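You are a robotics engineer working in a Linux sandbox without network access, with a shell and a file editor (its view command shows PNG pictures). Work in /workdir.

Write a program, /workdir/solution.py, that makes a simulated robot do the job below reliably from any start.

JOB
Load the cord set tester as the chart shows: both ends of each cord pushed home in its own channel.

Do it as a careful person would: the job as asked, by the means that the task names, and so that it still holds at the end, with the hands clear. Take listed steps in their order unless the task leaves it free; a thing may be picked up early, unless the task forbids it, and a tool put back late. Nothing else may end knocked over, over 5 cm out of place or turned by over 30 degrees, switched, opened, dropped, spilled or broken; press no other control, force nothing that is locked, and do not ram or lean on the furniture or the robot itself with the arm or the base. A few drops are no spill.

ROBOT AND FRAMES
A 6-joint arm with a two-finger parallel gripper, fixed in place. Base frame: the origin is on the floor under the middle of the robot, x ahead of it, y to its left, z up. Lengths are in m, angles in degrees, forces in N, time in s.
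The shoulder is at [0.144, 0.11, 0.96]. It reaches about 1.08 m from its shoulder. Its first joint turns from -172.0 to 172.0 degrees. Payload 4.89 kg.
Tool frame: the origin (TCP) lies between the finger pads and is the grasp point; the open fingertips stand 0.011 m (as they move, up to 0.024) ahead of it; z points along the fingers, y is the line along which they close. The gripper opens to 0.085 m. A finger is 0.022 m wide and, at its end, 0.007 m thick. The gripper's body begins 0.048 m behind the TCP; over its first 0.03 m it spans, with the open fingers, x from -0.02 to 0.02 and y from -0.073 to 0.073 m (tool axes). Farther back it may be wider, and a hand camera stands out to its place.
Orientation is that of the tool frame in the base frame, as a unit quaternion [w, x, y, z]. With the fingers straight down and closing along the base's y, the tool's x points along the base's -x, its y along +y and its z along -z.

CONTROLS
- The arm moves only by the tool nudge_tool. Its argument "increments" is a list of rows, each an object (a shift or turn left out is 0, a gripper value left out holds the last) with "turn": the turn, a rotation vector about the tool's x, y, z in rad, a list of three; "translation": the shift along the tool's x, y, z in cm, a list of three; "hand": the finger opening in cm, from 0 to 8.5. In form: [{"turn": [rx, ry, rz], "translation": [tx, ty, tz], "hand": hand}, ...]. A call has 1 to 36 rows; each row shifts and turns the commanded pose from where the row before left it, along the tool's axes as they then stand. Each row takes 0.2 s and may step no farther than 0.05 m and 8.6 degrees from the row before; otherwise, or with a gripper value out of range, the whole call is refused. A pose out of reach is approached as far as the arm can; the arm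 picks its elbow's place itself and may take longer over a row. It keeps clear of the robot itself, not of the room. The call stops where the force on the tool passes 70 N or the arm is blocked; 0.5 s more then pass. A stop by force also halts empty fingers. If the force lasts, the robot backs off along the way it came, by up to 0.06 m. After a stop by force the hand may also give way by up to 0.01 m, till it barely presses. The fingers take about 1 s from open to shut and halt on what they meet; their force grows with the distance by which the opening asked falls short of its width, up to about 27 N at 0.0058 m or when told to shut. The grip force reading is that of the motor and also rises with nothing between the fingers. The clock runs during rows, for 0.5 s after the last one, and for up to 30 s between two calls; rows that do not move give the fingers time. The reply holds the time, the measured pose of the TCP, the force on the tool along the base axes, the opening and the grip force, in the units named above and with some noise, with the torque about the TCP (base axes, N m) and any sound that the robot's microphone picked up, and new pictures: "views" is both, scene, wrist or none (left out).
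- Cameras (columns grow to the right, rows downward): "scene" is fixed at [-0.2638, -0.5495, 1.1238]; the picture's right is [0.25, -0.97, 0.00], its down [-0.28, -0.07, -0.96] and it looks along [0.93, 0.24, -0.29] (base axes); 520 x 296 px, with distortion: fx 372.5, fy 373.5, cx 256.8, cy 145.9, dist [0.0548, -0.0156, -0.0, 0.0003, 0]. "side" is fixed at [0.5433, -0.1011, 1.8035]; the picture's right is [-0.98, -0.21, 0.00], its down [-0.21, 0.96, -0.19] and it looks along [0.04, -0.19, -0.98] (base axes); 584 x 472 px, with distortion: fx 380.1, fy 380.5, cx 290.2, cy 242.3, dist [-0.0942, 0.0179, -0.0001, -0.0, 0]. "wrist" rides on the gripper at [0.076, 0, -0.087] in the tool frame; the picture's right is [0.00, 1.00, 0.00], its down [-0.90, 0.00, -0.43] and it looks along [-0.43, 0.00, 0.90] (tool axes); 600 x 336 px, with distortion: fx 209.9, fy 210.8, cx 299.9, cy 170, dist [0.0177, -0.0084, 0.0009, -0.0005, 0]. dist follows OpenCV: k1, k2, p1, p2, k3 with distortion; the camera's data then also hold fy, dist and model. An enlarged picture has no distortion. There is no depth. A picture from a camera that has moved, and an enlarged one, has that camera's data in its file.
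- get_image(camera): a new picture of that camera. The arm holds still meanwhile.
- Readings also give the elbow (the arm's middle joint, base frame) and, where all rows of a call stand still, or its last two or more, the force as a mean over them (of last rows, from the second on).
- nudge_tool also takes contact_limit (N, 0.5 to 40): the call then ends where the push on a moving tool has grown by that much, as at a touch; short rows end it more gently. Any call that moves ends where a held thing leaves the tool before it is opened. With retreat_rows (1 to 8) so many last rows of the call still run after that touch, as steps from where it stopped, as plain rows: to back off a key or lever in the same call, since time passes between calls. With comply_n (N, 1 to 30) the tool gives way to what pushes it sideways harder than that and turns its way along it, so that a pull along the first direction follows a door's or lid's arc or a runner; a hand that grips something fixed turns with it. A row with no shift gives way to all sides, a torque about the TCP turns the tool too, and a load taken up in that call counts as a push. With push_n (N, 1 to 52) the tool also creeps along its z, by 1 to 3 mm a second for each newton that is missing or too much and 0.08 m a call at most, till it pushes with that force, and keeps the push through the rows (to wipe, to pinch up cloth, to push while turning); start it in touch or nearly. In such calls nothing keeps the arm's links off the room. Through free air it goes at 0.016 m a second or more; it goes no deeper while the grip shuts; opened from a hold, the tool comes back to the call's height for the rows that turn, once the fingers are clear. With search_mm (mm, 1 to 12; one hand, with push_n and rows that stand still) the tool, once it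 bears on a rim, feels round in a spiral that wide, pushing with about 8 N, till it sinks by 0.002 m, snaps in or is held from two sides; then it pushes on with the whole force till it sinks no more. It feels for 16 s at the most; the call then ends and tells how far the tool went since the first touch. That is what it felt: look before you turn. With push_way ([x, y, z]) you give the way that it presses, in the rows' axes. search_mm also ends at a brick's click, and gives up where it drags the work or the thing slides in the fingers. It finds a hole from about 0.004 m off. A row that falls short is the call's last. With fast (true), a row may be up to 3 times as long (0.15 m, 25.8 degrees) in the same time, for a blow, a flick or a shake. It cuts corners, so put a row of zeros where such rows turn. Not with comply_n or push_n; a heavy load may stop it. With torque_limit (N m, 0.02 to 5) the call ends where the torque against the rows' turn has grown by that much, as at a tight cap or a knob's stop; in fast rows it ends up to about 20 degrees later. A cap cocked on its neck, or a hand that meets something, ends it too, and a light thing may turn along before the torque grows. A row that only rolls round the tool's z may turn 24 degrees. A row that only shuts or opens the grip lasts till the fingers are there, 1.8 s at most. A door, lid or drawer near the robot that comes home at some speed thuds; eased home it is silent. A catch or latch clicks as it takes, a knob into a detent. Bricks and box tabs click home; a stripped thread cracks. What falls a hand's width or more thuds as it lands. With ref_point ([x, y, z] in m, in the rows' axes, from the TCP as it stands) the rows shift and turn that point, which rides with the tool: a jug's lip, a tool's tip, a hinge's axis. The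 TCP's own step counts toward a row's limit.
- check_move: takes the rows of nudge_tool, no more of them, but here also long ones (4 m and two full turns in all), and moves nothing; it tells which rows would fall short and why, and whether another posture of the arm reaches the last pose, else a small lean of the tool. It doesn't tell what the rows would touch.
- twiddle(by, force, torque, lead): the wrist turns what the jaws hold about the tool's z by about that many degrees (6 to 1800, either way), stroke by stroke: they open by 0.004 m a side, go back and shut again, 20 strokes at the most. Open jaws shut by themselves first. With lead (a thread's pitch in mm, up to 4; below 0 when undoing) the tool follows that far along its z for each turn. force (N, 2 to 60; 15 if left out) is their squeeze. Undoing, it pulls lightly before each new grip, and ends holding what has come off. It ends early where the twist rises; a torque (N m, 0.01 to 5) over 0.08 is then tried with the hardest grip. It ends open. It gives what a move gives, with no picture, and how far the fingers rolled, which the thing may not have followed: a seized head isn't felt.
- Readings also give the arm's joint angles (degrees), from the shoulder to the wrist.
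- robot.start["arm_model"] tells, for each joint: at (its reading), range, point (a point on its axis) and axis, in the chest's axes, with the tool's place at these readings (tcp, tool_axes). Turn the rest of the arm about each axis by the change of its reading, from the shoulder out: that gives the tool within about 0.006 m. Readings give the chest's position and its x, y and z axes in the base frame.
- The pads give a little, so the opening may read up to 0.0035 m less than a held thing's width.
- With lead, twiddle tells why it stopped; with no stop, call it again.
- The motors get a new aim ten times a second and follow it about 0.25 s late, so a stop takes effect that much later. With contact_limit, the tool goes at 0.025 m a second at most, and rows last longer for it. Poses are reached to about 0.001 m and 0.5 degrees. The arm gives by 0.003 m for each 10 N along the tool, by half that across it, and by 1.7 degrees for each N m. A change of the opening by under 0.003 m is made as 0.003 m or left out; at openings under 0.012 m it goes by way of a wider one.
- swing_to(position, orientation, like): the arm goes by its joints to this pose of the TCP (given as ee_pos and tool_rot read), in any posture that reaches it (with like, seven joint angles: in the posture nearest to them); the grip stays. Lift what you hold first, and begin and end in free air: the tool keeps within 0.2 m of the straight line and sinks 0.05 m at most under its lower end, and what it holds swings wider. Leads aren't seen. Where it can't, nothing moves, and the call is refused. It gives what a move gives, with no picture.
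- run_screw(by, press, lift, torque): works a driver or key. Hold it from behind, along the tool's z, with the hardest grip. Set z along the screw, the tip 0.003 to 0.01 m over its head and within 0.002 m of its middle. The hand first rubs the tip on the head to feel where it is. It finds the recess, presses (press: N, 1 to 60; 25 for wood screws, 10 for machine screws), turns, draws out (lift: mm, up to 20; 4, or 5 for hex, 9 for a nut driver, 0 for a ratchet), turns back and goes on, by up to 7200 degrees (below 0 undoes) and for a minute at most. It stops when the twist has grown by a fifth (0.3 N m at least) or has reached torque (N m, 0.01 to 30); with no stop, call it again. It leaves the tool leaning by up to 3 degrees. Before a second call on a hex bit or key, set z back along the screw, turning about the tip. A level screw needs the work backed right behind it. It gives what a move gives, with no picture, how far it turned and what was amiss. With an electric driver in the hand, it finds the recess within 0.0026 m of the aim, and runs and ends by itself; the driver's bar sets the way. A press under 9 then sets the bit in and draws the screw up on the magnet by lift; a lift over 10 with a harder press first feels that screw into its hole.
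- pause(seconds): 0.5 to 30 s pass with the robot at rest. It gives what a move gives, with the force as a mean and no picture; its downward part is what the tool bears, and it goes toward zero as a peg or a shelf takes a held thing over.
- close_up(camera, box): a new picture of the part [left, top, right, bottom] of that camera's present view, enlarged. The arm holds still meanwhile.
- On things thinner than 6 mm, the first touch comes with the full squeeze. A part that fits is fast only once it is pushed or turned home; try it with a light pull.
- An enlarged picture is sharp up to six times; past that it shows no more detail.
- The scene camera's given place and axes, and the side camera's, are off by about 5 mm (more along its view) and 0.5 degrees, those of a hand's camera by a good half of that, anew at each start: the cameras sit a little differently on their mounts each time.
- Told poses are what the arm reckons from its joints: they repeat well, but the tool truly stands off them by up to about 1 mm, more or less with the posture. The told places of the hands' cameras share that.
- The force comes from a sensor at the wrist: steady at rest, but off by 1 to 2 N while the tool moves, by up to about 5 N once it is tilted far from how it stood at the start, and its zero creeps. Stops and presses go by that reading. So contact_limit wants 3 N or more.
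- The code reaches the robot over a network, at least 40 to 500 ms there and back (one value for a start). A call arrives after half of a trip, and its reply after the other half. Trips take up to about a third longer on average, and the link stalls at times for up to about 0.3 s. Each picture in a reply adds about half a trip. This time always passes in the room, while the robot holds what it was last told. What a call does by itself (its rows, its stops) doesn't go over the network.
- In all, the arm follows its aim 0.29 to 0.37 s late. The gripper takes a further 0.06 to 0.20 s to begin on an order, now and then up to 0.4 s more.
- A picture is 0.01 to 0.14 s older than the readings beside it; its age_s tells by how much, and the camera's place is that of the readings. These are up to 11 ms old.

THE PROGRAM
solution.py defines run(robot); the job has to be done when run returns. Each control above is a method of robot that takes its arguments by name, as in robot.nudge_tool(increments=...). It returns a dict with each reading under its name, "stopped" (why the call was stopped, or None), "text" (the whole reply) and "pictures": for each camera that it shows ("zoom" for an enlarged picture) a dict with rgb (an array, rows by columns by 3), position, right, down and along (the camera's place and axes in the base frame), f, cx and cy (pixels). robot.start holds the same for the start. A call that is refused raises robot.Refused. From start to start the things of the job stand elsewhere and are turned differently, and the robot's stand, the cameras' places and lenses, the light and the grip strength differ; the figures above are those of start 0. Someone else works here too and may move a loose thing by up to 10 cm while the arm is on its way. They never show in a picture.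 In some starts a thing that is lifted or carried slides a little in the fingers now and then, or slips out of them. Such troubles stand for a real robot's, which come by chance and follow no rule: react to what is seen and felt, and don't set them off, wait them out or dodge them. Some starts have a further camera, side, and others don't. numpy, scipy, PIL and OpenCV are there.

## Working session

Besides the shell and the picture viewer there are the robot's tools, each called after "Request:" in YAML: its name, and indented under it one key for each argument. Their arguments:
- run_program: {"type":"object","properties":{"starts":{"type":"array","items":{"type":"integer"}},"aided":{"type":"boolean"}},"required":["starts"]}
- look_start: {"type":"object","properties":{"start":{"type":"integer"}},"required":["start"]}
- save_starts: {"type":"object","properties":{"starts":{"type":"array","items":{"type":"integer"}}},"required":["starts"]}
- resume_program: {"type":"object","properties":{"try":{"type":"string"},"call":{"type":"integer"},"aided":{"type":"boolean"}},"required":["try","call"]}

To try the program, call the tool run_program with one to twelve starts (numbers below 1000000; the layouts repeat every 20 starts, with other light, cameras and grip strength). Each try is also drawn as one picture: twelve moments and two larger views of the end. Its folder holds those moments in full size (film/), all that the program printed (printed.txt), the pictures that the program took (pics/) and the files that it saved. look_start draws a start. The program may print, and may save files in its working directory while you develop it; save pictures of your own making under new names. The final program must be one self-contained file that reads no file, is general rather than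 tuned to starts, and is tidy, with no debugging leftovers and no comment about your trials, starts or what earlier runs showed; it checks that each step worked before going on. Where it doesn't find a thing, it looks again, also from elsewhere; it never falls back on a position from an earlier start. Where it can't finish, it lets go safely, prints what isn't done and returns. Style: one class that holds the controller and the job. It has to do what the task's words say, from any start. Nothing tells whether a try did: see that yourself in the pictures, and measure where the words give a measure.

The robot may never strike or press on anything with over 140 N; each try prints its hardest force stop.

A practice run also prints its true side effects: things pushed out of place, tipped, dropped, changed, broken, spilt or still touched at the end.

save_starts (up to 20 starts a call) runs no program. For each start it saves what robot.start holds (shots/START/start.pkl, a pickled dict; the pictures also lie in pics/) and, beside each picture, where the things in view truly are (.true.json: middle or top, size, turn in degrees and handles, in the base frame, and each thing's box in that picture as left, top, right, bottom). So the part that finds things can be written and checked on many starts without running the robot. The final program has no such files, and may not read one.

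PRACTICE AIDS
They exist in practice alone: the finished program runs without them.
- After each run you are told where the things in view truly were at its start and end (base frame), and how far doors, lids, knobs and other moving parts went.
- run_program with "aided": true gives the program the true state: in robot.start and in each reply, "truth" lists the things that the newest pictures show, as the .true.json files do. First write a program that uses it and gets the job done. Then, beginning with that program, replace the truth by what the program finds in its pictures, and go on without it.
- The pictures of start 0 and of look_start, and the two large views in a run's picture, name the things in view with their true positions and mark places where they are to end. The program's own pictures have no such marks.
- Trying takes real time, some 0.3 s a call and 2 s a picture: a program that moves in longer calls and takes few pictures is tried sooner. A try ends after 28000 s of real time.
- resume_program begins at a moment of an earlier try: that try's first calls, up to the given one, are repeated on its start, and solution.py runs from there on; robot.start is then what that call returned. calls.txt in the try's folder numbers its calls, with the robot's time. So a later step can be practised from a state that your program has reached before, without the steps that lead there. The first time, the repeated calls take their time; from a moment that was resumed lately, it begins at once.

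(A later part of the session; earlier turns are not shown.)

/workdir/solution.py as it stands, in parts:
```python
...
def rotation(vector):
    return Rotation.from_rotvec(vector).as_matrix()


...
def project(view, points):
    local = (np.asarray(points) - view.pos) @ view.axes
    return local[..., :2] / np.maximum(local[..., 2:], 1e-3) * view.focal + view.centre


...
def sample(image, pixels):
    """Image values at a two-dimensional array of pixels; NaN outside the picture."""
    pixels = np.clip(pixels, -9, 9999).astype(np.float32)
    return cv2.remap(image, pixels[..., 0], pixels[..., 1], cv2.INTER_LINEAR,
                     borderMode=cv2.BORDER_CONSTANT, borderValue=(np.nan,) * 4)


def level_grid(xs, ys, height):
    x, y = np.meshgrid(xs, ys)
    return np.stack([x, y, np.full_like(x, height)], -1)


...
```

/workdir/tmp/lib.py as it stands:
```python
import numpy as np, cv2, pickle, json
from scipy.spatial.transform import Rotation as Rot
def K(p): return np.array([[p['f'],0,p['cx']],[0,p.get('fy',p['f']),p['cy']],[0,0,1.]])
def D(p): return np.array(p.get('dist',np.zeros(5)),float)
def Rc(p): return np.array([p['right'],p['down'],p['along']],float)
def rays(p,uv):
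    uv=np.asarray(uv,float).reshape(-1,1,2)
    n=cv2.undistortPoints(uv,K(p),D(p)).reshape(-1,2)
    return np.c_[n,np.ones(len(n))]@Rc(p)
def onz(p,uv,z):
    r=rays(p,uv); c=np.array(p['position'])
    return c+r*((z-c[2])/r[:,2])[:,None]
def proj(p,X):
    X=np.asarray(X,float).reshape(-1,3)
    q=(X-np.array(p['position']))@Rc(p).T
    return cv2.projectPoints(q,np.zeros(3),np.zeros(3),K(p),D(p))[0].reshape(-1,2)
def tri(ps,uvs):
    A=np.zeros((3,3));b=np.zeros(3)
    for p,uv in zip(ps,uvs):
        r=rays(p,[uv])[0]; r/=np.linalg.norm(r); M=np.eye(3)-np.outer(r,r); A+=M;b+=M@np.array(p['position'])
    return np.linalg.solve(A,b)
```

Request:
run_program:
  starts: [3,4,5,6,7,8,9,10,11,12,13,14]
  aided: true

```text
start 3: the program ran to its end; ended at 32 s after 26 calls; force stops 0; side effects: none; picture: runs/009_start3/film.png
truly, at the start (base frame, m): white cord middle [0.455, -0.219, 0.744]; white plug middle [0.568, -0.224, 0.749], turned -101.0 degrees; white connector middle [0.549, -0.281, 0.748], turned -109.0 degrees; orange cord middle [0.355, -0.275, 0.744]; orange plug middle [0.455, -0.326, 0.749], turned -131.0 degrees; orange connector middle [0.415, -0.37, 0.748], turned -139.0 degrees; black cord middle [0.615, 0.017, 0.744]; black plug middle [0.728, 0.008, 0.749], turned -102.0 degrees; black connector middle [0.706, -0.049, 0.748], turned -110.0 degrees; red cord middle [0.233, -0.479, 0.744]; red plug middle [0.344, -0.498, 0.749], turned -106.0 degrees; red connector middle [0.319, -0.552, 0.748], turned -114.0 degrees; yellow cord middle [0.573, -0.073, 0.744]; yellow plug middle [0.676, -0.119, 0.749], turned -131.0 degrees; yellow connector middle [0.638, -0.165, 0.748], turned -139.0 degrees
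truly, at the end (base frame, m): white cord middle [0.455, -0.219, 0.744]; white plug middle [0.568, -0.224, 0.749], turned -101.0 degrees; white connector middle [0.549, -0.281, 0.748], turned -109.0 degrees; orange cord middle [0.355, -0.275, 0.744]; orange plug middle [0.455, -0.326, 0.749], turned -131.0 degrees; orange connector middle [0.415, -0.37, 0.748], turned -139.0 degrees; black cord middle [0.615, 0.017, 0.744]; black plug middle [0.728, 0.008, 0.749], turned -102.0 degrees; black connector middle [0.706, -0.049, 0.748], turned -110.0 degrees; red cord middle [0.233, -0.479, 0.744]; red plug middle [0.344, -0.498, 0.749], turned -106.0 degrees; red connector middle [0.319, -0.552, 0.748], turned -114.0 degrees; yellow cord middle [0.573, -0.073, 0.744]; yellow plug middle [0.676, -0.119, 0.749], turned -131.0 degrees; yellow connector middle [0.638, -0.165, 0.748], turned -139.0 degrees
match 0.85 True [-2.03 -2.26 -0.39 -3.13  0.83  0.67 -2.47  3.15  3.49  3.29] wob 0.13625129181639395 28 res [0.42 1.06] [0.6192, -0.3204, 0.7396] -134.87624654240275

start 4: the program ran to its end; ended at 29 s after 26 calls; force stops 0; side effects: none; picture: runs/009_start4/film.png
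truly, at the start (base frame, m): white cord middle [0.549, -0.204, 0.744]; white plug middle [0.613, -0.297, 0.749], turned -154.0 degrees; white connector middle [0.556, -0.316, 0.748], turned -162.0 degrees; orange cord middle [0.384, -0.32, 0.744]; orange plug middle [0.448, -0.414, 0.749], turned -160.0 degrees; orange connector middle [0.391, -0.433, 0.748], turned -168.0 degrees; black cord middle [0.676, -0.01, 0.744]; black plug middle [0.745, -0.099, 0.749], turned -150.0 degrees; black connector middle [0.69, -0.121, 0.748], turned -157.0 degrees; red cord middle [0.328, -0.425, 0.744]; red plug middle [0.382, -0.523, 0.749], turned -157.0 degrees; red connector middle [0.324, -0.537, 0.748], turned -165.0 degrees; yellow cord middle [0.628, -0.14, 0.744]; yellow plug middle [0.706, -0.222, 0.749], turned -153.0 degrees; yellow connector middle [0.653, -0.25, 0.748], turned -161.0 degrees
truly, at the end (base frame, m): white cord middle [0.549, -0.204, 0.744]; white plug middle [0.613, -0.297, 0.749], turned -154.0 degrees; white connector middle [0.556, -0.316, 0.748], turned -162.0 degrees; orange cord middle [0.384, -0.32, 0.744]; orange plug middle [0.448, -0.414, 0.749], turned -160.0 degrees; orange connector middle [0.391, -0.433, 0.748], turned -168.0 degrees; black cord middle [0.676, -0.01, 0.744]; black plug middle [0.745, -0.099, 0.749], turned -150.0 degrees; black connector middle [0.69, -0.121, 0.748], turned -157.0 degrees; red cord middle [0.328, -0.425, 0.744]; red plug middle [0.382, -0.523, 0.749], turned -157.0 degrees; red connector middle [0.324, -0.537, 0.748], turned -165.0 degrees; yellow cord middle [0.628, -0.14, 0.744]; yellow plug middle [0.706, -0.222, 0.749], turned -153.0 degrees; yellow connector middle [0.653, -0.25, 0.748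], turned -161.0 degrees
match 0.84 True [-1.59  3.38 -0.77 -4.13 -0.64  4.27  3.86  7.   -6.02  4.37] wob 0.2945760713594885 28 res [0.38 1.2 ] [0.6185, -0.3923, 0.7392] -134.99174832982135

start 5: the program ran to its end; ended at 28 s after 26 calls; force stops 0; side effects: none; picture: runs/009_start5/film.png
truly, at the start (base frame, m): white cord middle [0.537, -0.268, 0.744]; white plug middle [0.626, -0.336, 0.749], turned -136.0 degrees; white connector middle [0.578, -0.372, 0.748], turned -144.0 degrees; orange cord middle [0.411, -0.429, 0.744]; orange plug middle [0.495, -0.459, 0.749], turned -97.0 degrees; orange connector middle [0.487, -0.519, 0.748], turned -105.0 degrees; black cord middle [0.797, -0.047, 0.744]; black plug middle [0.878, -0.126, 0.749], turned -142.0 degrees; black connector middle [0.826, -0.156, 0.748], turned -150.0 degrees; red cord middle [0.32, -0.379, 0.743]; red plug middle [0.37, -0.481, 0.749], turned -160.0 degrees; red connector middle [0.31, -0.491, 0.748], turned -168.0 degrees; yellow cord middle [0.705, -0.136, 0.744]; yellow plug middle [0.757, -0.236, 0.749], turned -169.0 degrees; yellow connector middle [0.698, -0.248, 0.748], turned -177.0 degrees
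truly, at the end (base frame, m): white cord middle [0.537, -0.268, 0.744]; white plug middle [0.626, -0.336, 0.749], turned -136.0 degrees; white connector middle [0.578, -0.372, 0.748], turned -144.0 degrees; orange cord middle [0.411, -0.429, 0.744]; orange plug middle [0.495, -0.459, 0.749], turned -97.0 degrees; orange connector middle [0.487, -0.519, 0.748], turned -105.0 degrees; black cord middle [0.797, -0.047, 0.744]; black plug middle [0.878, -0.126, 0.749], turned -142.0 degrees; black connector middle [0.826, -0.156, 0.748], turned -150.0 degrees; red cord middle [0.32, -0.379, 0.743]; red plug middle [0.37, -0.481, 0.749], turned -160.0 degrees; red connector middle [0.31, -0.491, 0.748], turned -168.0 degrees; yellow cord middle [0.705, -0.136, 0.744]; yellow plug middle [0.757, -0.236, 0.749], turned -169.0 degrees; yellow connector middle [0.698, -0.248, 0.748], turned -177.0 degrees
match 0.87 True [ 1.73 -6.72 -0.15 -0.49 -0.27 -1.32 -7.75 -1.6  -4.84  4.18] wob 0.34451573956131804 22 res [0.6  1.36] [0.6547, -0.4266, 0.7398] -134.94205726233173

start 6: the program ran to its end; ended at 38 s after 26 calls; force stops 0; side effects: none; picture: runs/009_start6/film.png
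truly, at the start (base frame, m): white cord middle [0.362, -0.273, 0.744]; white plug middle [0.452, -0.342, 0.749], turned -136.0 degrees; white connector middle [0.404, -0.378, 0.748], turned -144.0 degrees; orange cord middle [0.31, -0.393, 0.744]; orange plug middle [0.397, -0.466, 0.749], turned -144.0 degrees; orange connector middle [0.347, -0.5, 0.748], turned -152.0 degrees; black cord middle [0.597, -0.1, 0.744]; black plug middle [0.68, -0.176, 0.749], turned -140.0 degrees; black connector middle [0.629, -0.208, 0.748], turned -148.0 degrees; red cord middle [0.128, -0.438, 0.743]; red plug middle [0.218, -0.506, 0.749], turned -133.0 degrees; red connector middle [0.17, -0.542, 0.748], turned -141.0 degrees; yellow cord middle [0.433, -0.155, 0.744]; yellow plug middle [0.52, -0.227, 0.749], turned -146.0 degrees; yellow connector middle [0.47, -0.261, 0.748], turned -154.0 degrees
truly, at the end (base frame, m): white cord middle [0.362, -0.273, 0.744]; white plug middle [0.452, -0.342, 0.749], turned -136.0 degrees; white connector middle [0.404, -0.378, 0.748], turned -144.0 degrees; orange cord middle [0.31, -0.393, 0.744]; orange plug middle [0.397, -0.466, 0.749], turned -144.0 degrees; orange connector middle [0.347, -0.5, 0.748], turned -152.0 degrees; black cord middle [0.597, -0.1, 0.744]; black plug middle [0.68, -0.176, 0.749], turned -140.0 degrees; black connector middle [0.629, -0.208, 0.748], turned -148.0 degrees; red cord middle [0.128, -0.438, 0.743]; red plug middle [0.218, -0.506, 0.749], turned -133.0 degrees; red connector middle [0.17, -0.542, 0.748], turned -141.0 degrees; yellow cord middle [0.433, -0.155, 0.744]; yellow plug middle [0.52, -0.227, 0.749], turned -146.0 degrees; yellow connector middle [0.47, -0.261, 0.748], turned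 -154.0 degrees
match 0.83 True [-4.57 -5.56 -1.26  6.57  2.04  0.32  0.72  7.48 -9.27 -0.53] wob 0.47729813155629713 25 res [0.48 0.97] [0.5134, -0.4275, 0.7387] -134.98042254739298

start 7: the program ran to its end; ended at 31 s after 26 calls; force stops 0; side effects: none; picture: runs/009_start7/film.png
truly, at the start (base frame, m): white cord middle [0.532, -0.261, 0.745]; white plug middle [0.632, -0.314, 0.749], turned -127.0 degrees; white connector middle [0.59, -0.359, 0.748], turned -134.0 degrees; orange cord middle [0.39, -0.361, 0.744]; orange plug middle [0.496, -0.401, 0.749], turned -125.0 degrees; orange connector middle [0.461, -0.45, 0.748], turned -133.0 degrees; black cord middle [0.715, -0.116, 0.744]; black plug middle [0.813, -0.173, 0.749], turned -127.0 degrees; black connector middle [0.769, -0.215, 0.748], turned -135.0 degrees; red cord middle [0.327, -0.501, 0.744]; red plug middle [0.439, -0.516, 0.749], turned -104.0 degrees; red connector middle [0.415, -0.571, 0.748], turned -112.0 degrees; yellow cord middle [0.609, -0.24, 0.744]; yellow plug middle [0.722, -0.241, 0.749], turned -107.0 degrees; yellow connector middle [0.706, -0.299, 0.748], turned -115.0 degrees
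truly, at the end (base frame, m): white cord middle [0.532, -0.261, 0.745]; white plug middle [0.632, -0.314, 0.749], turned -127.0 degrees; white connector middle [0.59, -0.359, 0.748], turned -134.0 degrees; orange cord middle [0.39, -0.361, 0.744]; orange plug middle [0.496, -0.401, 0.749], turned -125.0 degrees; orange connector middle [0.461, -0.45, 0.748], turned -133.0 degrees; black cord middle [0.715, -0.116, 0.744]; black plug middle [0.813, -0.173, 0.749], turned -127.0 degrees; black connector middle [0.769, -0.215, 0.748], turned -135.0 degrees; red cord middle [0.327, -0.501, 0.744]; red plug middle [0.439, -0.516, 0.749], turned -104.0 degrees; red connector middle [0.415, -0.571, 0.748], turned -112.0 degrees; yellow cord middle [0.609, -0.24, 0.744]; yellow plug middle [0.722, -0.241, 0.749], turned -107.0 degrees; yellow connector middle [0.706, -0.299, 0.748], turned -115.0 degrees
match 0.87 True [-0.73 -0.98 -1.17  1.74  1.52 -0.41 -0.7   0.74  1.03 -0.64] wob 0.11974494438305104 28 res [0.54 1.01] [0.6536, -0.4273, 0.7388] -134.96807666684924

start 8: the program ran to its end; ended at 33 s after 26 calls; force stops 0; side effects: none; picture: runs/009_start8/film.png
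truly, at the start (base frame, m): white cord middle [0.444, -0.297, 0.744]; white plug middle [0.557, -0.304, 0.749], turned -102.0 degrees; white connector middle [0.537, -0.361, 0.748], turned -110.0 degrees; orange cord middle [0.335, -0.396, 0.744]; orange plug middle [0.446, -0.404, 0.749], turned -102.0 degrees; orange connector middle [0.432, -0.463, 0.748], turned -110.0 degrees; black cord middle [0.67, -0.022, 0.744]; black plug middle [0.732, -0.116, 0.749], turned -154.0 degrees; black connector middle [0.675, -0.134, 0.748], turned -162.0 degrees; red cord middle [0.221, -0.417, 0.743]; red plug middle [0.331, -0.442, 0.749], turned -110.0 degrees; red connector middle [0.301, -0.495, 0.748], turned -118.0 degrees; yellow cord middle [0.57, -0.194, 0.744]; yellow plug middle [0.669, -0.249, 0.749], turned -135.0 degrees; yellow connector middle [0.627, -0.291, 0.748], turned -143.0 degrees
truly, at the end (base frame, m): white cord middle [0.444, -0.297, 0.744]; white plug middle [0.557, -0.304, 0.749], turned -102.0 degrees; white connector middle [0.537, -0.361, 0.748], turned -110.0 degrees; orange cord middle [0.335, -0.396, 0.744]; orange plug middle [0.446, -0.404, 0.749], turned -102.0 degrees; orange connector middle [0.432, -0.463, 0.748], turned -110.0 degrees; black cord middle [0.67, -0.022, 0.744]; black plug middle [0.732, -0.116, 0.749], turned -154.0 degrees; black connector middle [0.675, -0.134, 0.748], turned -162.0 degrees; red cord middle [0.221, -0.417, 0.743]; red plug middle [0.331, -0.442, 0.749], turned -110.0 degrees; red connector middle [0.301, -0.495, 0.748], turned -118.0 degrees; yellow cord middle [0.57, -0.194, 0.744]; yellow plug middle [0.669, -0.249, 0.749], turned -135.0 degrees; yellow connector middle [0.627, -0.291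, 0.748], turned -143.0 degrees
match 0.86 True [ -2.96  -7.    -1.    -4.     4.06  -2.25  -1.31  -0.19 -14.93   3.08] wob 0.2106223491991346 28 res [0.59 1.04] [0.6196, -0.3925, 0.739] -135.00098888974458

start 9: the program ran to its end; ended at 34 s after 26 calls; force stops 0; side effects: none; picture: runs/009_start9/film.png
truly, at the start (base frame, m): white cord middle [0.369, -0.348, 0.745]; white plug middle [0.457, -0.415, 0.749], turned -134.0 degrees; white connector middle [0.411, -0.454, 0.748], turned -144.0 degrees; orange cord middle [0.276, -0.453, 0.744]; orange plug middle [0.357, -0.532, 0.749], turned -148.0 degrees; orange connector middle [0.305, -0.562, 0.748], turned -156.0 degrees; black cord middle [0.544, -0.106, 0.744]; black plug middle [0.637, -0.171, 0.749], turned -132.0 degrees; black connector middle [0.59, -0.209, 0.748], turned -140.0 degrees; red cord middle [0.159, -0.547, 0.744]; red plug middle [0.255, -0.605, 0.749], turned -128.0 degrees; red connector middle [0.211, -0.646, 0.748], turned -136.0 degrees; yellow cord middle [0.425, -0.272, 0.746]; yellow plug middle [0.54, -0.303, 0.749], turned -122.0 degrees; yellow connector middle [0.499, -0.346, 0.748], turned -125.0 degrees
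truly, at the end (base frame, m): white cord middle [0.369, -0.348, 0.745]; white plug middle [0.457, -0.415, 0.749], turned -134.0 degrees; white connector middle [0.411, -0.454, 0.748], turned -144.0 degrees; orange cord middle [0.276, -0.453, 0.744]; orange plug middle [0.357, -0.532, 0.749], turned -148.0 degrees; orange connector middle [0.305, -0.562, 0.748], turned -156.0 degrees; black cord middle [0.544, -0.106, 0.744]; black plug middle [0.637, -0.171, 0.749], turned -132.0 degrees; black connector middle [0.59, -0.209, 0.748], turned -140.0 degrees; red cord middle [0.159, -0.547, 0.744]; red plug middle [0.255, -0.605, 0.749], turned -128.0 degrees; red connector middle [0.211, -0.646, 0.748], turned -136.0 degrees; yellow cord middle [0.425, -0.272, 0.746]; yellow plug middle [0.54, -0.303, 0.749], turned -122.0 degrees; yellow connector middle [0.499, -0.346, 0.748], turned -125.0 degrees
match 0.83 True [-5.04 -2.49 -0.26 -3.76  1.27  0.43 -2.02 -1.7  -0.91  3.04] wob 0.24627917547338496 28 res [0.38 1.04] [0.5132, -0.4982, 0.7397] -134.99861679312414

start 10: the program ran to its end; ended at 32 s after 26 calls; force stops 0; side effects: none; picture: runs/009_start10/film.png
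truly, at the start (base frame, m): white cord middle [0.427, -0.349, 0.744]; white plug middle [0.51, -0.426, 0.749], turned -141.0 degrees; white connector middle [0.458, -0.457, 0.748], turned -149.0 degrees; orange cord middle [0.276, -0.473, 0.744]; orange plug middle [0.384, -0.51, 0.749], turned -123.0 degrees; orange connector middle [0.349, -0.559, 0.748], turned -131.0 degrees; black cord middle [0.707, -0.096, 0.744]; black plug middle [0.781, -0.181, 0.749], turned -146.0 degrees; black connector middle [0.727, -0.207, 0.748], turned -154.0 degrees; red cord middle [0.161, -0.548, 0.744]; red plug middle [0.273, -0.56, 0.749], turned -103.0 degrees; red connector middle [0.251, -0.616, 0.748], turned -111.0 degrees; yellow cord middle [0.505, -0.172, 0.744]; yellow plug middle [0.587, -0.251, 0.749], turned -150.0 degrees; yellow connector middle [0.535, -0.281, 0.748], turned -158.0 degrees
truly, at the end (base frame, m): white cord middle [0.427, -0.349, 0.744]; white plug middle [0.51, -0.426, 0.749], turned -141.0 degrees; white connector middle [0.458, -0.457, 0.748], turned -149.0 degrees; orange cord middle [0.276, -0.473, 0.744]; orange plug middle [0.384, -0.51, 0.749], turned -123.0 degrees; orange connector middle [0.349, -0.559, 0.748], turned -131.0 degrees; black cord middle [0.707, -0.096, 0.744]; black plug middle [0.781, -0.181, 0.749], turned -146.0 degrees; black connector middle [0.727, -0.207, 0.748], turned -154.0 degrees; red cord middle [0.161, -0.548, 0.744]; red plug middle [0.273, -0.56, 0.749], turned -103.0 degrees; red connector middle [0.251, -0.616, 0.748], turned -111.0 degrees; yellow cord middle [0.505, -0.172, 0.744]; yellow plug middle [0.587, -0.251, 0.749], turned -150.0 degrees; yellow connector middle [0.535, -0.281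, 0.748], turned -158.0 degrees
match 0.84 True [-0.1  -1.5  -2.52 -6.8   0.45 -0.48 -4.1  -6.95 -3.66  5.44] wob 0.18914975713868176 25 res [0.45 1.04] [0.5485, -0.4619, 0.7375] -134.93142128925464

start 11: the program ran to its end; ended at 31 s after 26 calls; force stops 0; side effects: none; picture: runs/009_start11/film.png
truly, at the start (base frame, m): white cord middle [0.472, -0.227, 0.744]; white plug middle [0.584, -0.255, 0.749], turned -112.0 degrees; white connector middle [0.548, -0.307, 0.749], turned -121.0 degrees; orange cord middle [0.444, -0.281, 0.745]; orange plug middle [0.527, -0.356, 0.749], turned -146.0 degrees; orange connector middle [0.48, -0.391, 0.748], turned -155.0 degrees; black cord middle [0.74, 0.051, 0.744]; black plug middle [0.804, -0.042, 0.749], turned -153.0 degrees; black connector middle [0.747, -0.062, 0.748], turned -161.0 degrees; red cord middle [0.313, -0.37, 0.744]; red plug middle [0.386, -0.456, 0.749], turned -146.0 degrees; red connector middle [0.331, -0.481, 0.748], turned -154.0 degrees; yellow cord middle [0.571, -0.101, 0.744]; yellow plug middle [0.678, -0.136, 0.749], turned -125.0 degrees; yellow connector middle [0.645, -0.186, 0.748], turned -133.0 degrees
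truly, at the end (base frame, m): white cord middle [0.472, -0.227, 0.744]; white plug middle [0.584, -0.255, 0.749], turned -112.0 degrees; white connector middle [0.548, -0.307, 0.749], turned -121.0 degrees; orange cord middle [0.444, -0.281, 0.745]; orange plug middle [0.527, -0.356, 0.749], turned -146.0 degrees; orange connector middle [0.48, -0.391, 0.748], turned -155.0 degrees; black cord middle [0.74, 0.051, 0.744]; black plug middle [0.804, -0.042, 0.749], turned -153.0 degrees; black connector middle [0.747, -0.062, 0.748], turned -161.0 degrees; red cord middle [0.313, -0.37, 0.744]; red plug middle [0.386, -0.456, 0.749], turned -146.0 degrees; red connector middle [0.331, -0.481, 0.748], turned -154.0 degrees; yellow cord middle [0.571, -0.101, 0.744]; yellow plug middle [0.678, -0.136, 0.749], turned -125.0 degrees; yellow connector middle [0.645, -0.186, 0.748], turned -133.0 degrees
match 0.88 True [-0.1  -0.09 -0.76  5.48 -2.98  2.33  0.26 -0.58  2.53 -1.91] wob 0.10263596985961601 28 res [0.66 1.08] [0.6541, -0.3567, 0.7392] -134.97239559827483

start 12: the program ran to its end; ended at 30 s after 26 calls; force stops 0; side effects: none; picture: runs/009_start12/film.png
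truly, at the start (base frame, m): white cord middle [0.424, -0.406, 0.744]; white plug middle [0.535, -0.388, 0.749], turned -89.0 degrees; white connector middle [0.528, -0.447, 0.748], turned -97.0 degrees; orange cord middle [0.386, -0.462, 0.746]; orange plug middle [0.494, -0.497, 0.749], turned -123.0 degrees; orange connector middle [0.461, -0.548, 0.748], turned -130.0 degrees; black cord middle [0.681, -0.159, 0.744]; black plug middle [0.784, -0.205, 0.749], turned -122.0 degrees; black connector middle [0.746, -0.251, 0.749], turned -129.0 degrees; red cord middle [0.32, -0.528, 0.744]; red plug middle [0.424, -0.576, 0.749], turned -121.0 degrees; red connector middle [0.376, -0.627, 0.748], turned -135.0 degrees; yellow cord middle [0.651, -0.201, 0.745]; yellow plug middle [0.703, -0.303, 0.749], turned -169.0 degrees; yellow connector middle [0.644, -0.313, 0.748], turned -176.0 degrees
truly, at the end (base frame, m): white cord middle [0.424, -0.406, 0.744]; white plug middle [0.535, -0.388, 0.749], turned -89.0 degrees; white connector middle [0.528, -0.447, 0.748], turned -97.0 degrees; orange cord middle [0.386, -0.462, 0.746]; orange plug middle [0.494, -0.497, 0.749], turned -123.0 degrees; orange connector middle [0.461, -0.548, 0.748], turned -130.0 degrees; black cord middle [0.681, -0.159, 0.744]; black plug middle [0.784, -0.205, 0.749], turned -122.0 degrees; black connector middle [0.746, -0.251, 0.749], turned -129.0 degrees; red cord middle [0.32, -0.528, 0.744]; red plug middle [0.424, -0.576, 0.749], turned -121.0 degrees; red connector middle [0.376, -0.627, 0.748], turned -135.0 degrees; yellow cord middle [0.651, -0.201, 0.745]; yellow plug middle [0.703, -0.303, 0.749], turned -169.0 degrees; yellow connector middle [0.644, -0.313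, 0.748], turned -176.0 degrees
match 0.85 True [  4.84  -0.55  -1.92   4.05  -0.65   1.07  -7.47   5.04 -15.26  -1.02] wob 0.21771285431950962 25 res [0.47 1.14] [0.6191, -0.4624, 0.7381] -134.9763338242501

start 13: the program ran to its end; ended at 35 s after 26 calls; force stops 0; side effects: none; picture: runs/009_start13/film.png
truly, at the start (base frame, m): white cord middle [0.415, -0.432, 0.744]; white plug middle [0.524, -0.461, 0.749], turned -113.0 degrees; white connector middle [0.493, -0.512, 0.748], turned -121.0 degrees; orange cord middle [0.29, -0.496, 0.745]; orange plug middle [0.397, -0.527, 0.749], turned -119.0 degrees; orange connector middle [0.369, -0.58, 0.748], turned -133.0 degrees; black cord middle [0.558, -0.175, 0.745]; black plug middle [0.666, -0.21, 0.749], turned -112.0 degrees; black connector middle [0.632, -0.26, 0.748], turned -126.0 degrees; red cord middle [0.239, -0.511, 0.745]; red plug middle [0.296, -0.61, 0.749], turned -153.0 degrees; red connector middle [0.237, -0.621, 0.748], turned -166.0 degrees; yellow cord middle [0.542, -0.255, 0.744]; yellow plug middle [0.623, -0.333, 0.749], turned -151.0 degrees; yellow connector middle [0.571, -0.365, 0.748], turned -157.0 degrees
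truly, at the end (base frame, m): white cord middle [0.415, -0.432, 0.744]; white plug middle [0.524, -0.461, 0.749], turned -113.0 degrees; white connector middle [0.493, -0.512, 0.748], turned -121.0 degrees; orange cord middle [0.29, -0.496, 0.745]; orange plug middle [0.397, -0.527, 0.749], turned -119.0 degrees; orange connector middle [0.369, -0.58, 0.748], turned -133.0 degrees; black cord middle [0.558, -0.175, 0.745]; black plug middle [0.666, -0.21, 0.749], turned -112.0 degrees; black connector middle [0.632, -0.26, 0.748], turned -126.0 degrees; red cord middle [0.239, -0.511, 0.745]; red plug middle [0.296, -0.61, 0.749], turned -153.0 degrees; red connector middle [0.237, -0.621, 0.748], turned -166.0 degrees; yellow cord middle [0.542, -0.255, 0.744]; yellow plug middle [0.623, -0.333, 0.749], turned -151.0 degrees; yellow connector middle [0.571, -0.365, 0.748], turned -157.0 degrees
match 0.85 True [ 3.99  2.62 -1.09 -1.47 -1.91  4.03  2.3   4.44 -3.6   2.57] wob 0.12868797466296072 28 res [0.52 0.95] [0.5489, -0.5318, 0.7389] -134.8435086655983

start 14: the program ran to its end; ended at 34 s after 26 calls; force stops 0; side effects: none; picture: runs/009_start14/film.png
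truly, at the start (base frame, m): white cord middle [0.647, -0.269, 0.744]; white plug middle [0.731, -0.344, 0.749], turned -142.0 degrees; white connector middle [0.68, -0.376, 0.748], turned -148.0 degrees; orange cord middle [0.513, -0.396, 0.744]; orange plug middle [0.623, -0.42, 0.749], turned -117.0 degrees; orange connector middle [0.595, -0.473, 0.748], turned -125.0 degrees; black cord middle [0.732, -0.076, 0.744]; black plug middle [0.834, -0.125, 0.749], turned -123.0 degrees; black connector middle [0.793, -0.17, 0.748], turned -131.0 degrees; red cord middle [0.365, -0.429, 0.744]; red plug middle [0.45, -0.503, 0.749], turned -138.0 degrees; red connector middle [0.399, -0.536, 0.748], turned -146.0 degrees; yellow cord middle [0.657, -0.181, 0.745]; yellow plug middle [0.76, -0.223, 0.749], turned -128.0 degrees; yellow connector middle [0.729, -0.27, 0.748], turned -137.0 degrees
truly, at the end (base frame, m): white cord middle [0.647, -0.269, 0.744]; white plug middle [0.731, -0.344, 0.749], turned -142.0 degrees; white connector middle [0.68, -0.376, 0.748], turned -148.0 degrees; orange cord middle [0.513, -0.396, 0.744]; orange plug middle [0.623, -0.42, 0.749], turned -117.0 degrees; orange connector middle [0.595, -0.473, 0.748], turned -125.0 degrees; black cord middle [0.732, -0.076, 0.744]; black plug middle [0.834, -0.125, 0.749], turned -123.0 degrees; black connector middle [0.793, -0.17, 0.748], turned -131.0 degrees; red cord middle [0.365, -0.429, 0.744]; red plug middle [0.45, -0.503, 0.749], turned -138.0 degrees; red connector middle [0.399, -0.536, 0.748], turned -146.0 degrees; yellow cord middle [0.657, -0.181, 0.745]; yellow plug middle [0.76, -0.223, 0.749], turned -128.0 degrees; yellow connector middle [0.729, -0.27, 0.748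], turned -137.0 degrees
match 0.85 True [-1.93 -2.74 -0.27 -6.02  1.04  0.19 -0.06 -3.14 -1.14  3.94] wob 0.21277248018003145 28 res [0.29 0.65] [0.7247, -0.4271, 0.7397] -134.95311197798176
```

```bash
cd /workdir && cat > tmp/data.py <<'EOF'
import sys,pickle,glob,numpy as np,cv2
sys.path.insert(0,'/workdir')
from types import SimpleNamespace
def un(d):
    v=SimpleNamespace(**d); v.image=v.image.astype(np.float32); return v
def load(s):
    f=sorted(glob.glob(f'/workdir/runs/0*_start{s}/out.pkl'))[-1]
    return pickle.load(open(f,'rb'))
def mont(ims,cols,name='/workdir/tmp/show.png'):
    h=max(i.shape[0] for i in ims); w=max(i.shape[1] for i in ims)
    W=np.zeros((h*((len(ims)+cols-1)//cols),w*cols,3),np.uint8)
    for k,i in enumerate(ims):
        i=np.clip(np.nan_to_num(i),0,255).astype(np.uint8)
        if i.ndim==2: i=np.dstack([i]*3)
        W[k//cols*h:k//cols*h+i.shape[0],k%cols*w:k%cols*w+i.shape[1]]=i
    cv2.imwrite(name,W[...,::-1])
EOF
cat > tmp/v1.py <<'EOF'
from data import *
import solution as S
ims=[]
for s in range(15):
    o=load(s); g=S.level_grid(np.arange(-0.75,0.75,0.0025),np.arange(0.1,-0.45,-0.0025),0.003)
    W=np.zeros(g.shape)
    for key in ('f','s'):
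      for a,lo,hi in ((-0.28,-9,-0.14),(0,-0.14,0.14),(0.28,0.14,9)):
        v=un(o[key,a]); im=S.sample(v.image[:195] if key=='f' else v.image,S.project(v,g)); m=(g[...,0]>lo)&(g[...,0]<=hi)&np.isfinite(im[...,0]); W[m]=im[m]
    W=W.astype(np.uint8); cv2.putText(W,str(s),(5,20),0,0.7,(255,0,255),2); ims.append(W)
mont(ims,3)
EOF
cd tmp && python3 v1.py
```

```text
(no output)
```

View /workdir/tmp/show.png

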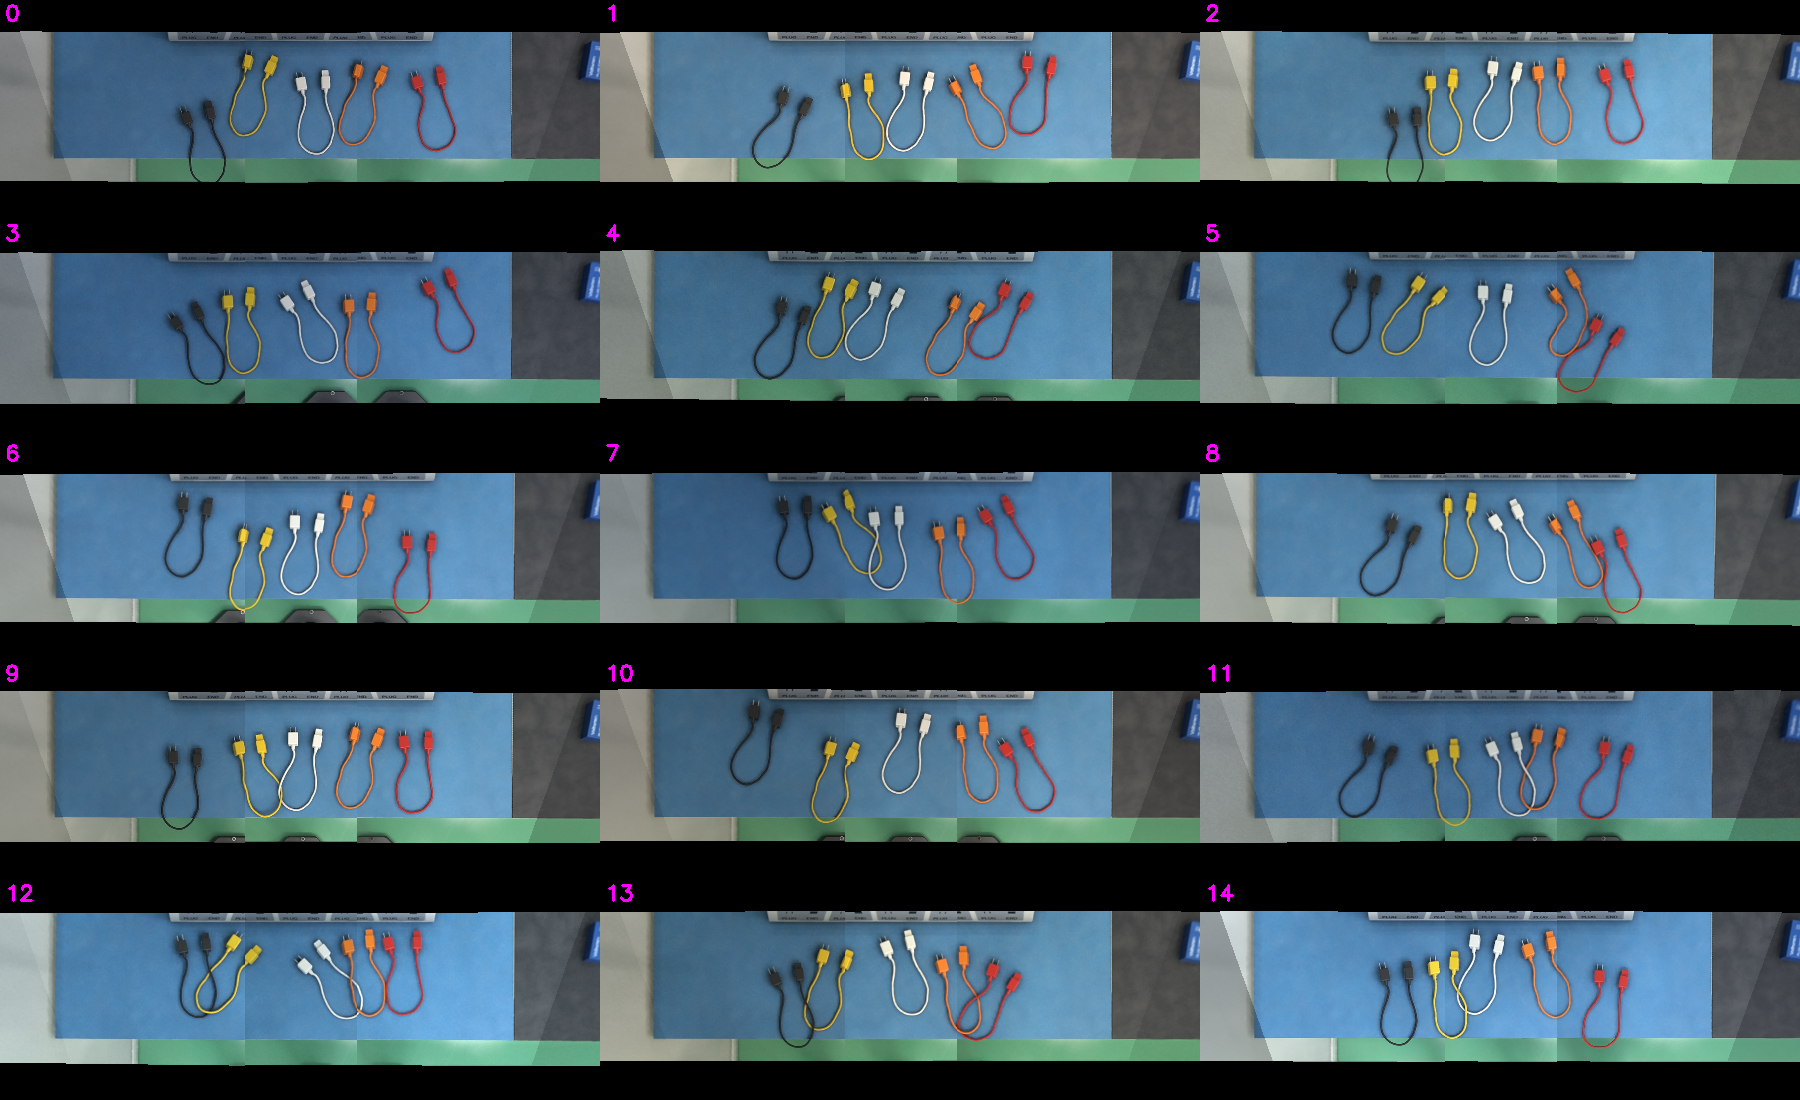

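```bash
cd /workdir/tmp && cat > v2.py <<'EOF'
from data import *
import solution as S
np.set_printoptions(suppress=True,precision=2,linewidth=200)
st=pickle.load(open('../shots/0/start.pkl','rb')); print(st['arm_model']['range'])
for s in range(15):
    o=load(s); R=S.rotation(-o['turn']*S.UP); v=un(o['s',0]); 
    im=v.image.reshape(-1,3); b=np.median(im[(im[:,2]>1.4*im[:,0])&(im[:,2]>im[:,1])],0)
    fl=np.median(im[(im[:,1]>1.2*im[:,0])&(im[:,2]<im[:,1])],0)
    line=[]
    T={t['name']:t for a in (0.28,0,-0.28) for t in o['truth',a]}
    for c in ('white','orange','black','red','yellow'):
        p=R@(np.array(T[c+' plug']['centre'])-o['origin']); p[2]=0.018
        a=min((0.28,0,-0.28),key=lambda a:abs(a-p[0])); v=un(o['s',a])
        g=S.level_grid(p[0]+np.linspace(-.004,.004,5),p[1]+np.linspace(-.004,.004,5),0.018)
        line.append((np.median(S.sample(v.image,S.project(v,g)).reshape(-1,3),0)/b*[75,130,180]).astype(int))
    print(s,b.astype(int),(fl/b*[75,130,180]).astype(int),*line)
ims=[un(load(s)['chartz']).image for s in range(3,15)]
mont(ims,3)
EOF
python3 v2.py
```

```text
[[-170.0, 170.0], [-95.0, 112.0], [0.0, 0.0], [2.0, 164.0], [-66.0, 273.0], [-170.0, 170.0], [-175.0, 175.0]]
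0 [ 67 105 140] [ 90 160 132] [222 243 246] [226 130  49] [48 53 57] [199  63  61] [206 190  46]
1 [ 87 128 159] [ 87 156 129] [217 242 248] [219 140  61] [51 58 62] [187  60  58] [200 189  48]
2 [ 90 137 169] [ 90 159 134] [198 221 229] [207 130  55] [46 52 56] [185  61  59] [190 181  50]
3 [ 63 103 144] [ 89 159 129] [220 241 242] [229 135  61] [46 53 56] [196  61  60] [209 194  53]
4 [ 69 111 144] [ 92 163 135] [208 230 232] [228 138  58] [46 52 55] [196  60  57] [203 189  49]
5 [ 73 119 159] [ 89 159 130] [208 229 231] [224 132  57] [43 50 52] [177  54  53] [200 186  49]
6 [ 81 126 166] [ 88 158 131] [220 247 251] [223 137  55] [49 56 60] [181  60  58] [229 218  66]
7 [ 64 105 143] [ 91 162 132] [207 226 229] [230 134  56] [40 46 50] [196  58  56] [199 184  48]
8 [ 82 129 166] [ 93 164 137] [214 236 243] [224 140  61] [49 56 60] [183  59  57] [206 193  52]
9 [ 84 128 163] [ 91 164 138] [220 247 251] [225 139  57] [42 47 50] [183  58  55] [189 179  48]
10 [ 77 115 143] [ 90 160 132] [212 237 243] [235 144  53] [39 45 48] [199  63  60] [192 182  47]
11 [ 67 107 145] [ 96 172 141] [219 243 244] [219 129  53] [48 55 57] [194  60  58] [212 198  55]
12 [ 75 125 166] [ 91 160 134] [216 235 241] [217 131  55] [52 59 63] [205  62  61] [223 207  58]
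13 [ 87 132 164] [ 86 156 130] [210 235 240] [219 134  55] [39 46 48] [174  55  52] [176 167  44]
14 [ 92 148 195] [ 93 161 140] [188 208 216] [199 124  54] [49 56 61] [167  54  53] [204 195  59]
```

View /workdir/tmp/show.png

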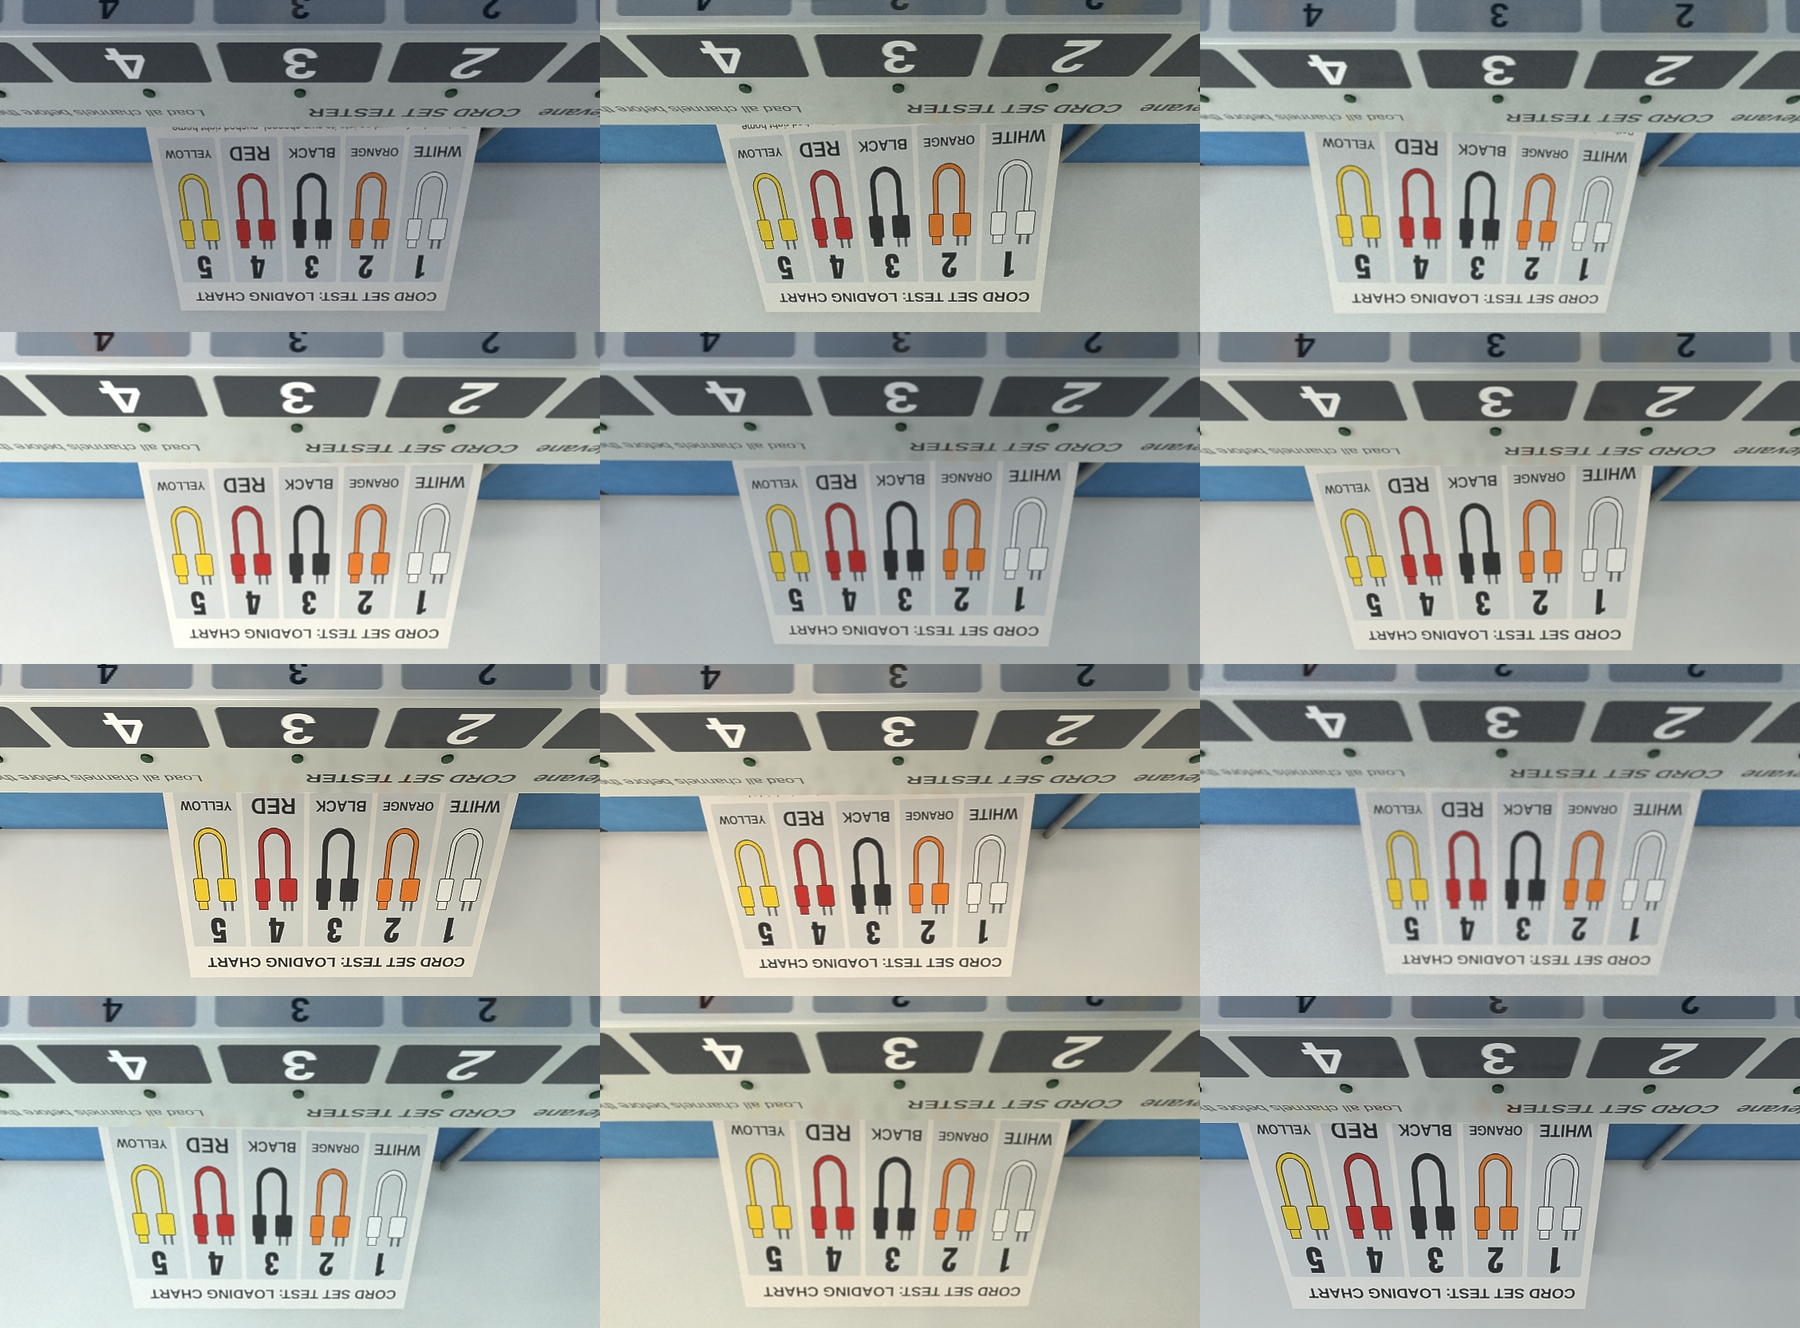

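```bash
cd /workdir/tmp && sed -n 1,60p cal2.py; python3 - <<'EOF'
from data import *
for s in (3,6,10,14):
    o=load(s); r=[]
    for k in ('chart','chartz',('s',0),('f',0),('s',0.28),('s',-0.28)):
        im=un(o[k]).image.reshape(-1,3); r.append(np.median(im[(im[:,2]>1.4*im[:,0])&(im[:,2]>im[:,1])&(im[:,2]>70)],0).astype(int))
    print(s,*r)
EOF
```

```text
import sys; sys.path.insert(0,'/workdir/tmp')
from lib import *
from scipy.optimize import least_squares
from scipy.ndimage import map_coordinates, gaussian_filter
np.set_printoptions(suppress=True,linewidth=150)
L=pickle.load(open('/workdir/runs/004_start0/log.pkl','rb')); L.update(pickle.load(open('/workdir/runs/003_start0/log.pkl','rb')))
he=np.array([0.00332,0.00247,0.00328,0.00488,-0.00631,-0.00396])
def corr(p,he):
    R=Rc(p); U,_,V=np.linalg.svd(R); R=U@V
    q=dict(p); q['position']=np.array(p['position'])+R.T@he[:3]; R=Rot.from_rotvec(he[3:]).as_matrix().T@R
    q['right'],q['down'],q['along']=R; return q
S=np.array([[a,b,c] for a in(-1,1) for b in(-1,1) for c in(-1,1)])
oc=np.array([[np.cos(a)*np.cos(b),np.sin(a)*np.cos(b),np.sin(b)] for a in np.linspace(0,np.pi/2,7) for b in np.linspace(0,np.pi/2,7)])
def parts(d,kind):
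    Lb,W,H,r,Ln,w,h,ch,sp,Lt=d
    body=((np.array([Lb,W,H])/2-r+r*oc)[None]*S[:,None]).reshape(-1,3)-[Lb/2,0,0]
    def nose(y,cy,cz): return np.array([[x,y+a*(w/2-c*cy),b*(h/2-c*cz)] for x,c in((-0.001,0),(Ln-ch,0),(Ln,1)) for a in(-1,1) for b in(-1,1)])
    t=np.linspace(0,2*np.pi,16,endpoint=False)
    boot=np.array([[x,q*np.cos(a),q*np.sin(a)] for x,q in((-Lb,0.0052),(-Lb-Lt,0.0034)) for a in t])
    return [body]+([nose(sp,0.0004,0.0004),nose(-sp,0.0004,0.0004)] if kind=='p' else [nose(0,0.0006,0.0006)])+[boot]
def world(x,kind): 
    R=Rot.from_euler('z',x[3]).as_matrix(); return [p@R.T+x[:3] for p in parts(x[4:14],kind)]
def run(kind,x,names):
  for rng in (14,8,4,3):
    obs=[]
    for k,nm in enumerate(names):
        p=corr(L[nm],he); g=gaussian_filter(p['rgb'][...,0].astype(float),0.8); P=world(x,kind); U=[proj(p,q) for q in P]
        hull=[cv2.convexHull(u.astype(np.float32),returnPoints=False).ravel() for u in U]
        for i in range(len(P)-1):
            h=hull[i]; u=U[i]; cen=u[h].mean(0)
            for a,b in zip(h,np.roll(h,1)):
                ln=np.linalg.norm(u[a]-u[b]); m=int(ln/6+np.random.rand())
                for t in (np.arange(m)+.5)/max(m,1):
                    q=u[a]*(1-t)+u[b]*t
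                    if not(8<q[0]<592 and 8<q[1]<324): continue
                    if any(cv2.pointPolygonTest(U[j][hull[j]].astype(np.float32),tuple(map(float,q)),True)>-5 for j in range(len(P)) if j!=i): continue
                    nn=(u[a]-u[b])[::-1]*[1,-1]/ln; nn*=np.sign(nn@(q-cen))
                    s=np.arange(-rng,rng+.01,.1); qq=q+s[:,None]*nn
                    d=-np.gradient(map_coordinates(g,[qq[:,1],qq[:,0]],order=1))
                    if d.max()>0.5: 
                        w=np.maximum(d-0.6*d.max(),0)*(abs(s-s[d.argmax()])<2); obs.append((k,i,a,b,t,q+(s@w/w.sum())*nn,nn))
    def res(x):
        P=world(x,kind); U=[[proj(corr(L[nm],he+np.r_[x[14+3*k:17+3*k],0,0,0]),q) for q in P] for k,nm in enumerate(names)]
        return np.r_[[(U[k][i][a]*(1-t)+U[k][i][b]*t-q)@nn for k,i,a,b,t,q,nn in obs],x[14:]/0.0002,(x[4:14]-x0[4:14])/0.002]
    s=least_squares(res,x,loss='cauchy',x_scale='jac',max_nfev=15); x=s.x
    print(rng,len(obs),np.median(abs(s.fun)).round(2),x[:4].round(4),(x[4:14]*1000).round(2))
  out=[]
  for k,nm in enumerate(names):
    p=corr(L[nm],he+np.r_[x[14+3*k:17+3*k],0,0,0]); im=p['rgb'][:,:,::-1].copy()
    for q in world(x,kind): cv2.polylines(im,[(cv2.convexHull(proj(p,q).astype(np.float32))*16).astype(np.int32)],True,(0,0,255),1,cv2.LINE_AA,4)
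    out.append(im)
  print((x[14:]*1000).round(2))
  return np.hstack(out[:3])
y=np.radians(-34); x0=np.r_[0.612+0.013*np.cos(y),-0.317+0.013*np.sin(y),0.749,y,0.03,0.024,0.018,0.0025,0.016,0.0015,0.0063,0.001,0.00625,0.012,np.zeros(12)]
a=run('p',x0,['p0','p1','plugsz','plugz'])
y=np.radians(-42); x0=np.r_[0.572+0.0135*np.cos(y),-0.362+0.0135*np.sin(y),0.748,y,0.03,0.021,0.016,0.0025,0.015,0.016,0.009,0.001,0.00625,0.012,np.zeros(12)]
b=run('c',x0,['c1','c2','conz','consz'])
cv2.imwrite('tmp/show.png',np.vstack([a,b]))
3 [ 54  84 127] [ 60  97 134] [ 63 103 144] [ 54  88 124] [ 71 116 161] [ 59  98 137]
6 [ 57  87 120] [ 89 138 177] [ 81 127 167] [ 63  99 132] [ 86 136 177] [ 83 131 172]
10 [ 58  85 108] [ 75 110 136] [ 77 116 144] [ 62  93 118] [ 92 138 169] [ 66 101 127]
14 [ 62  98 134] [ 61  97 131] [ 93 148 195] [ 74 118 160] [ 93 147 195] [ 93 150 198]
```

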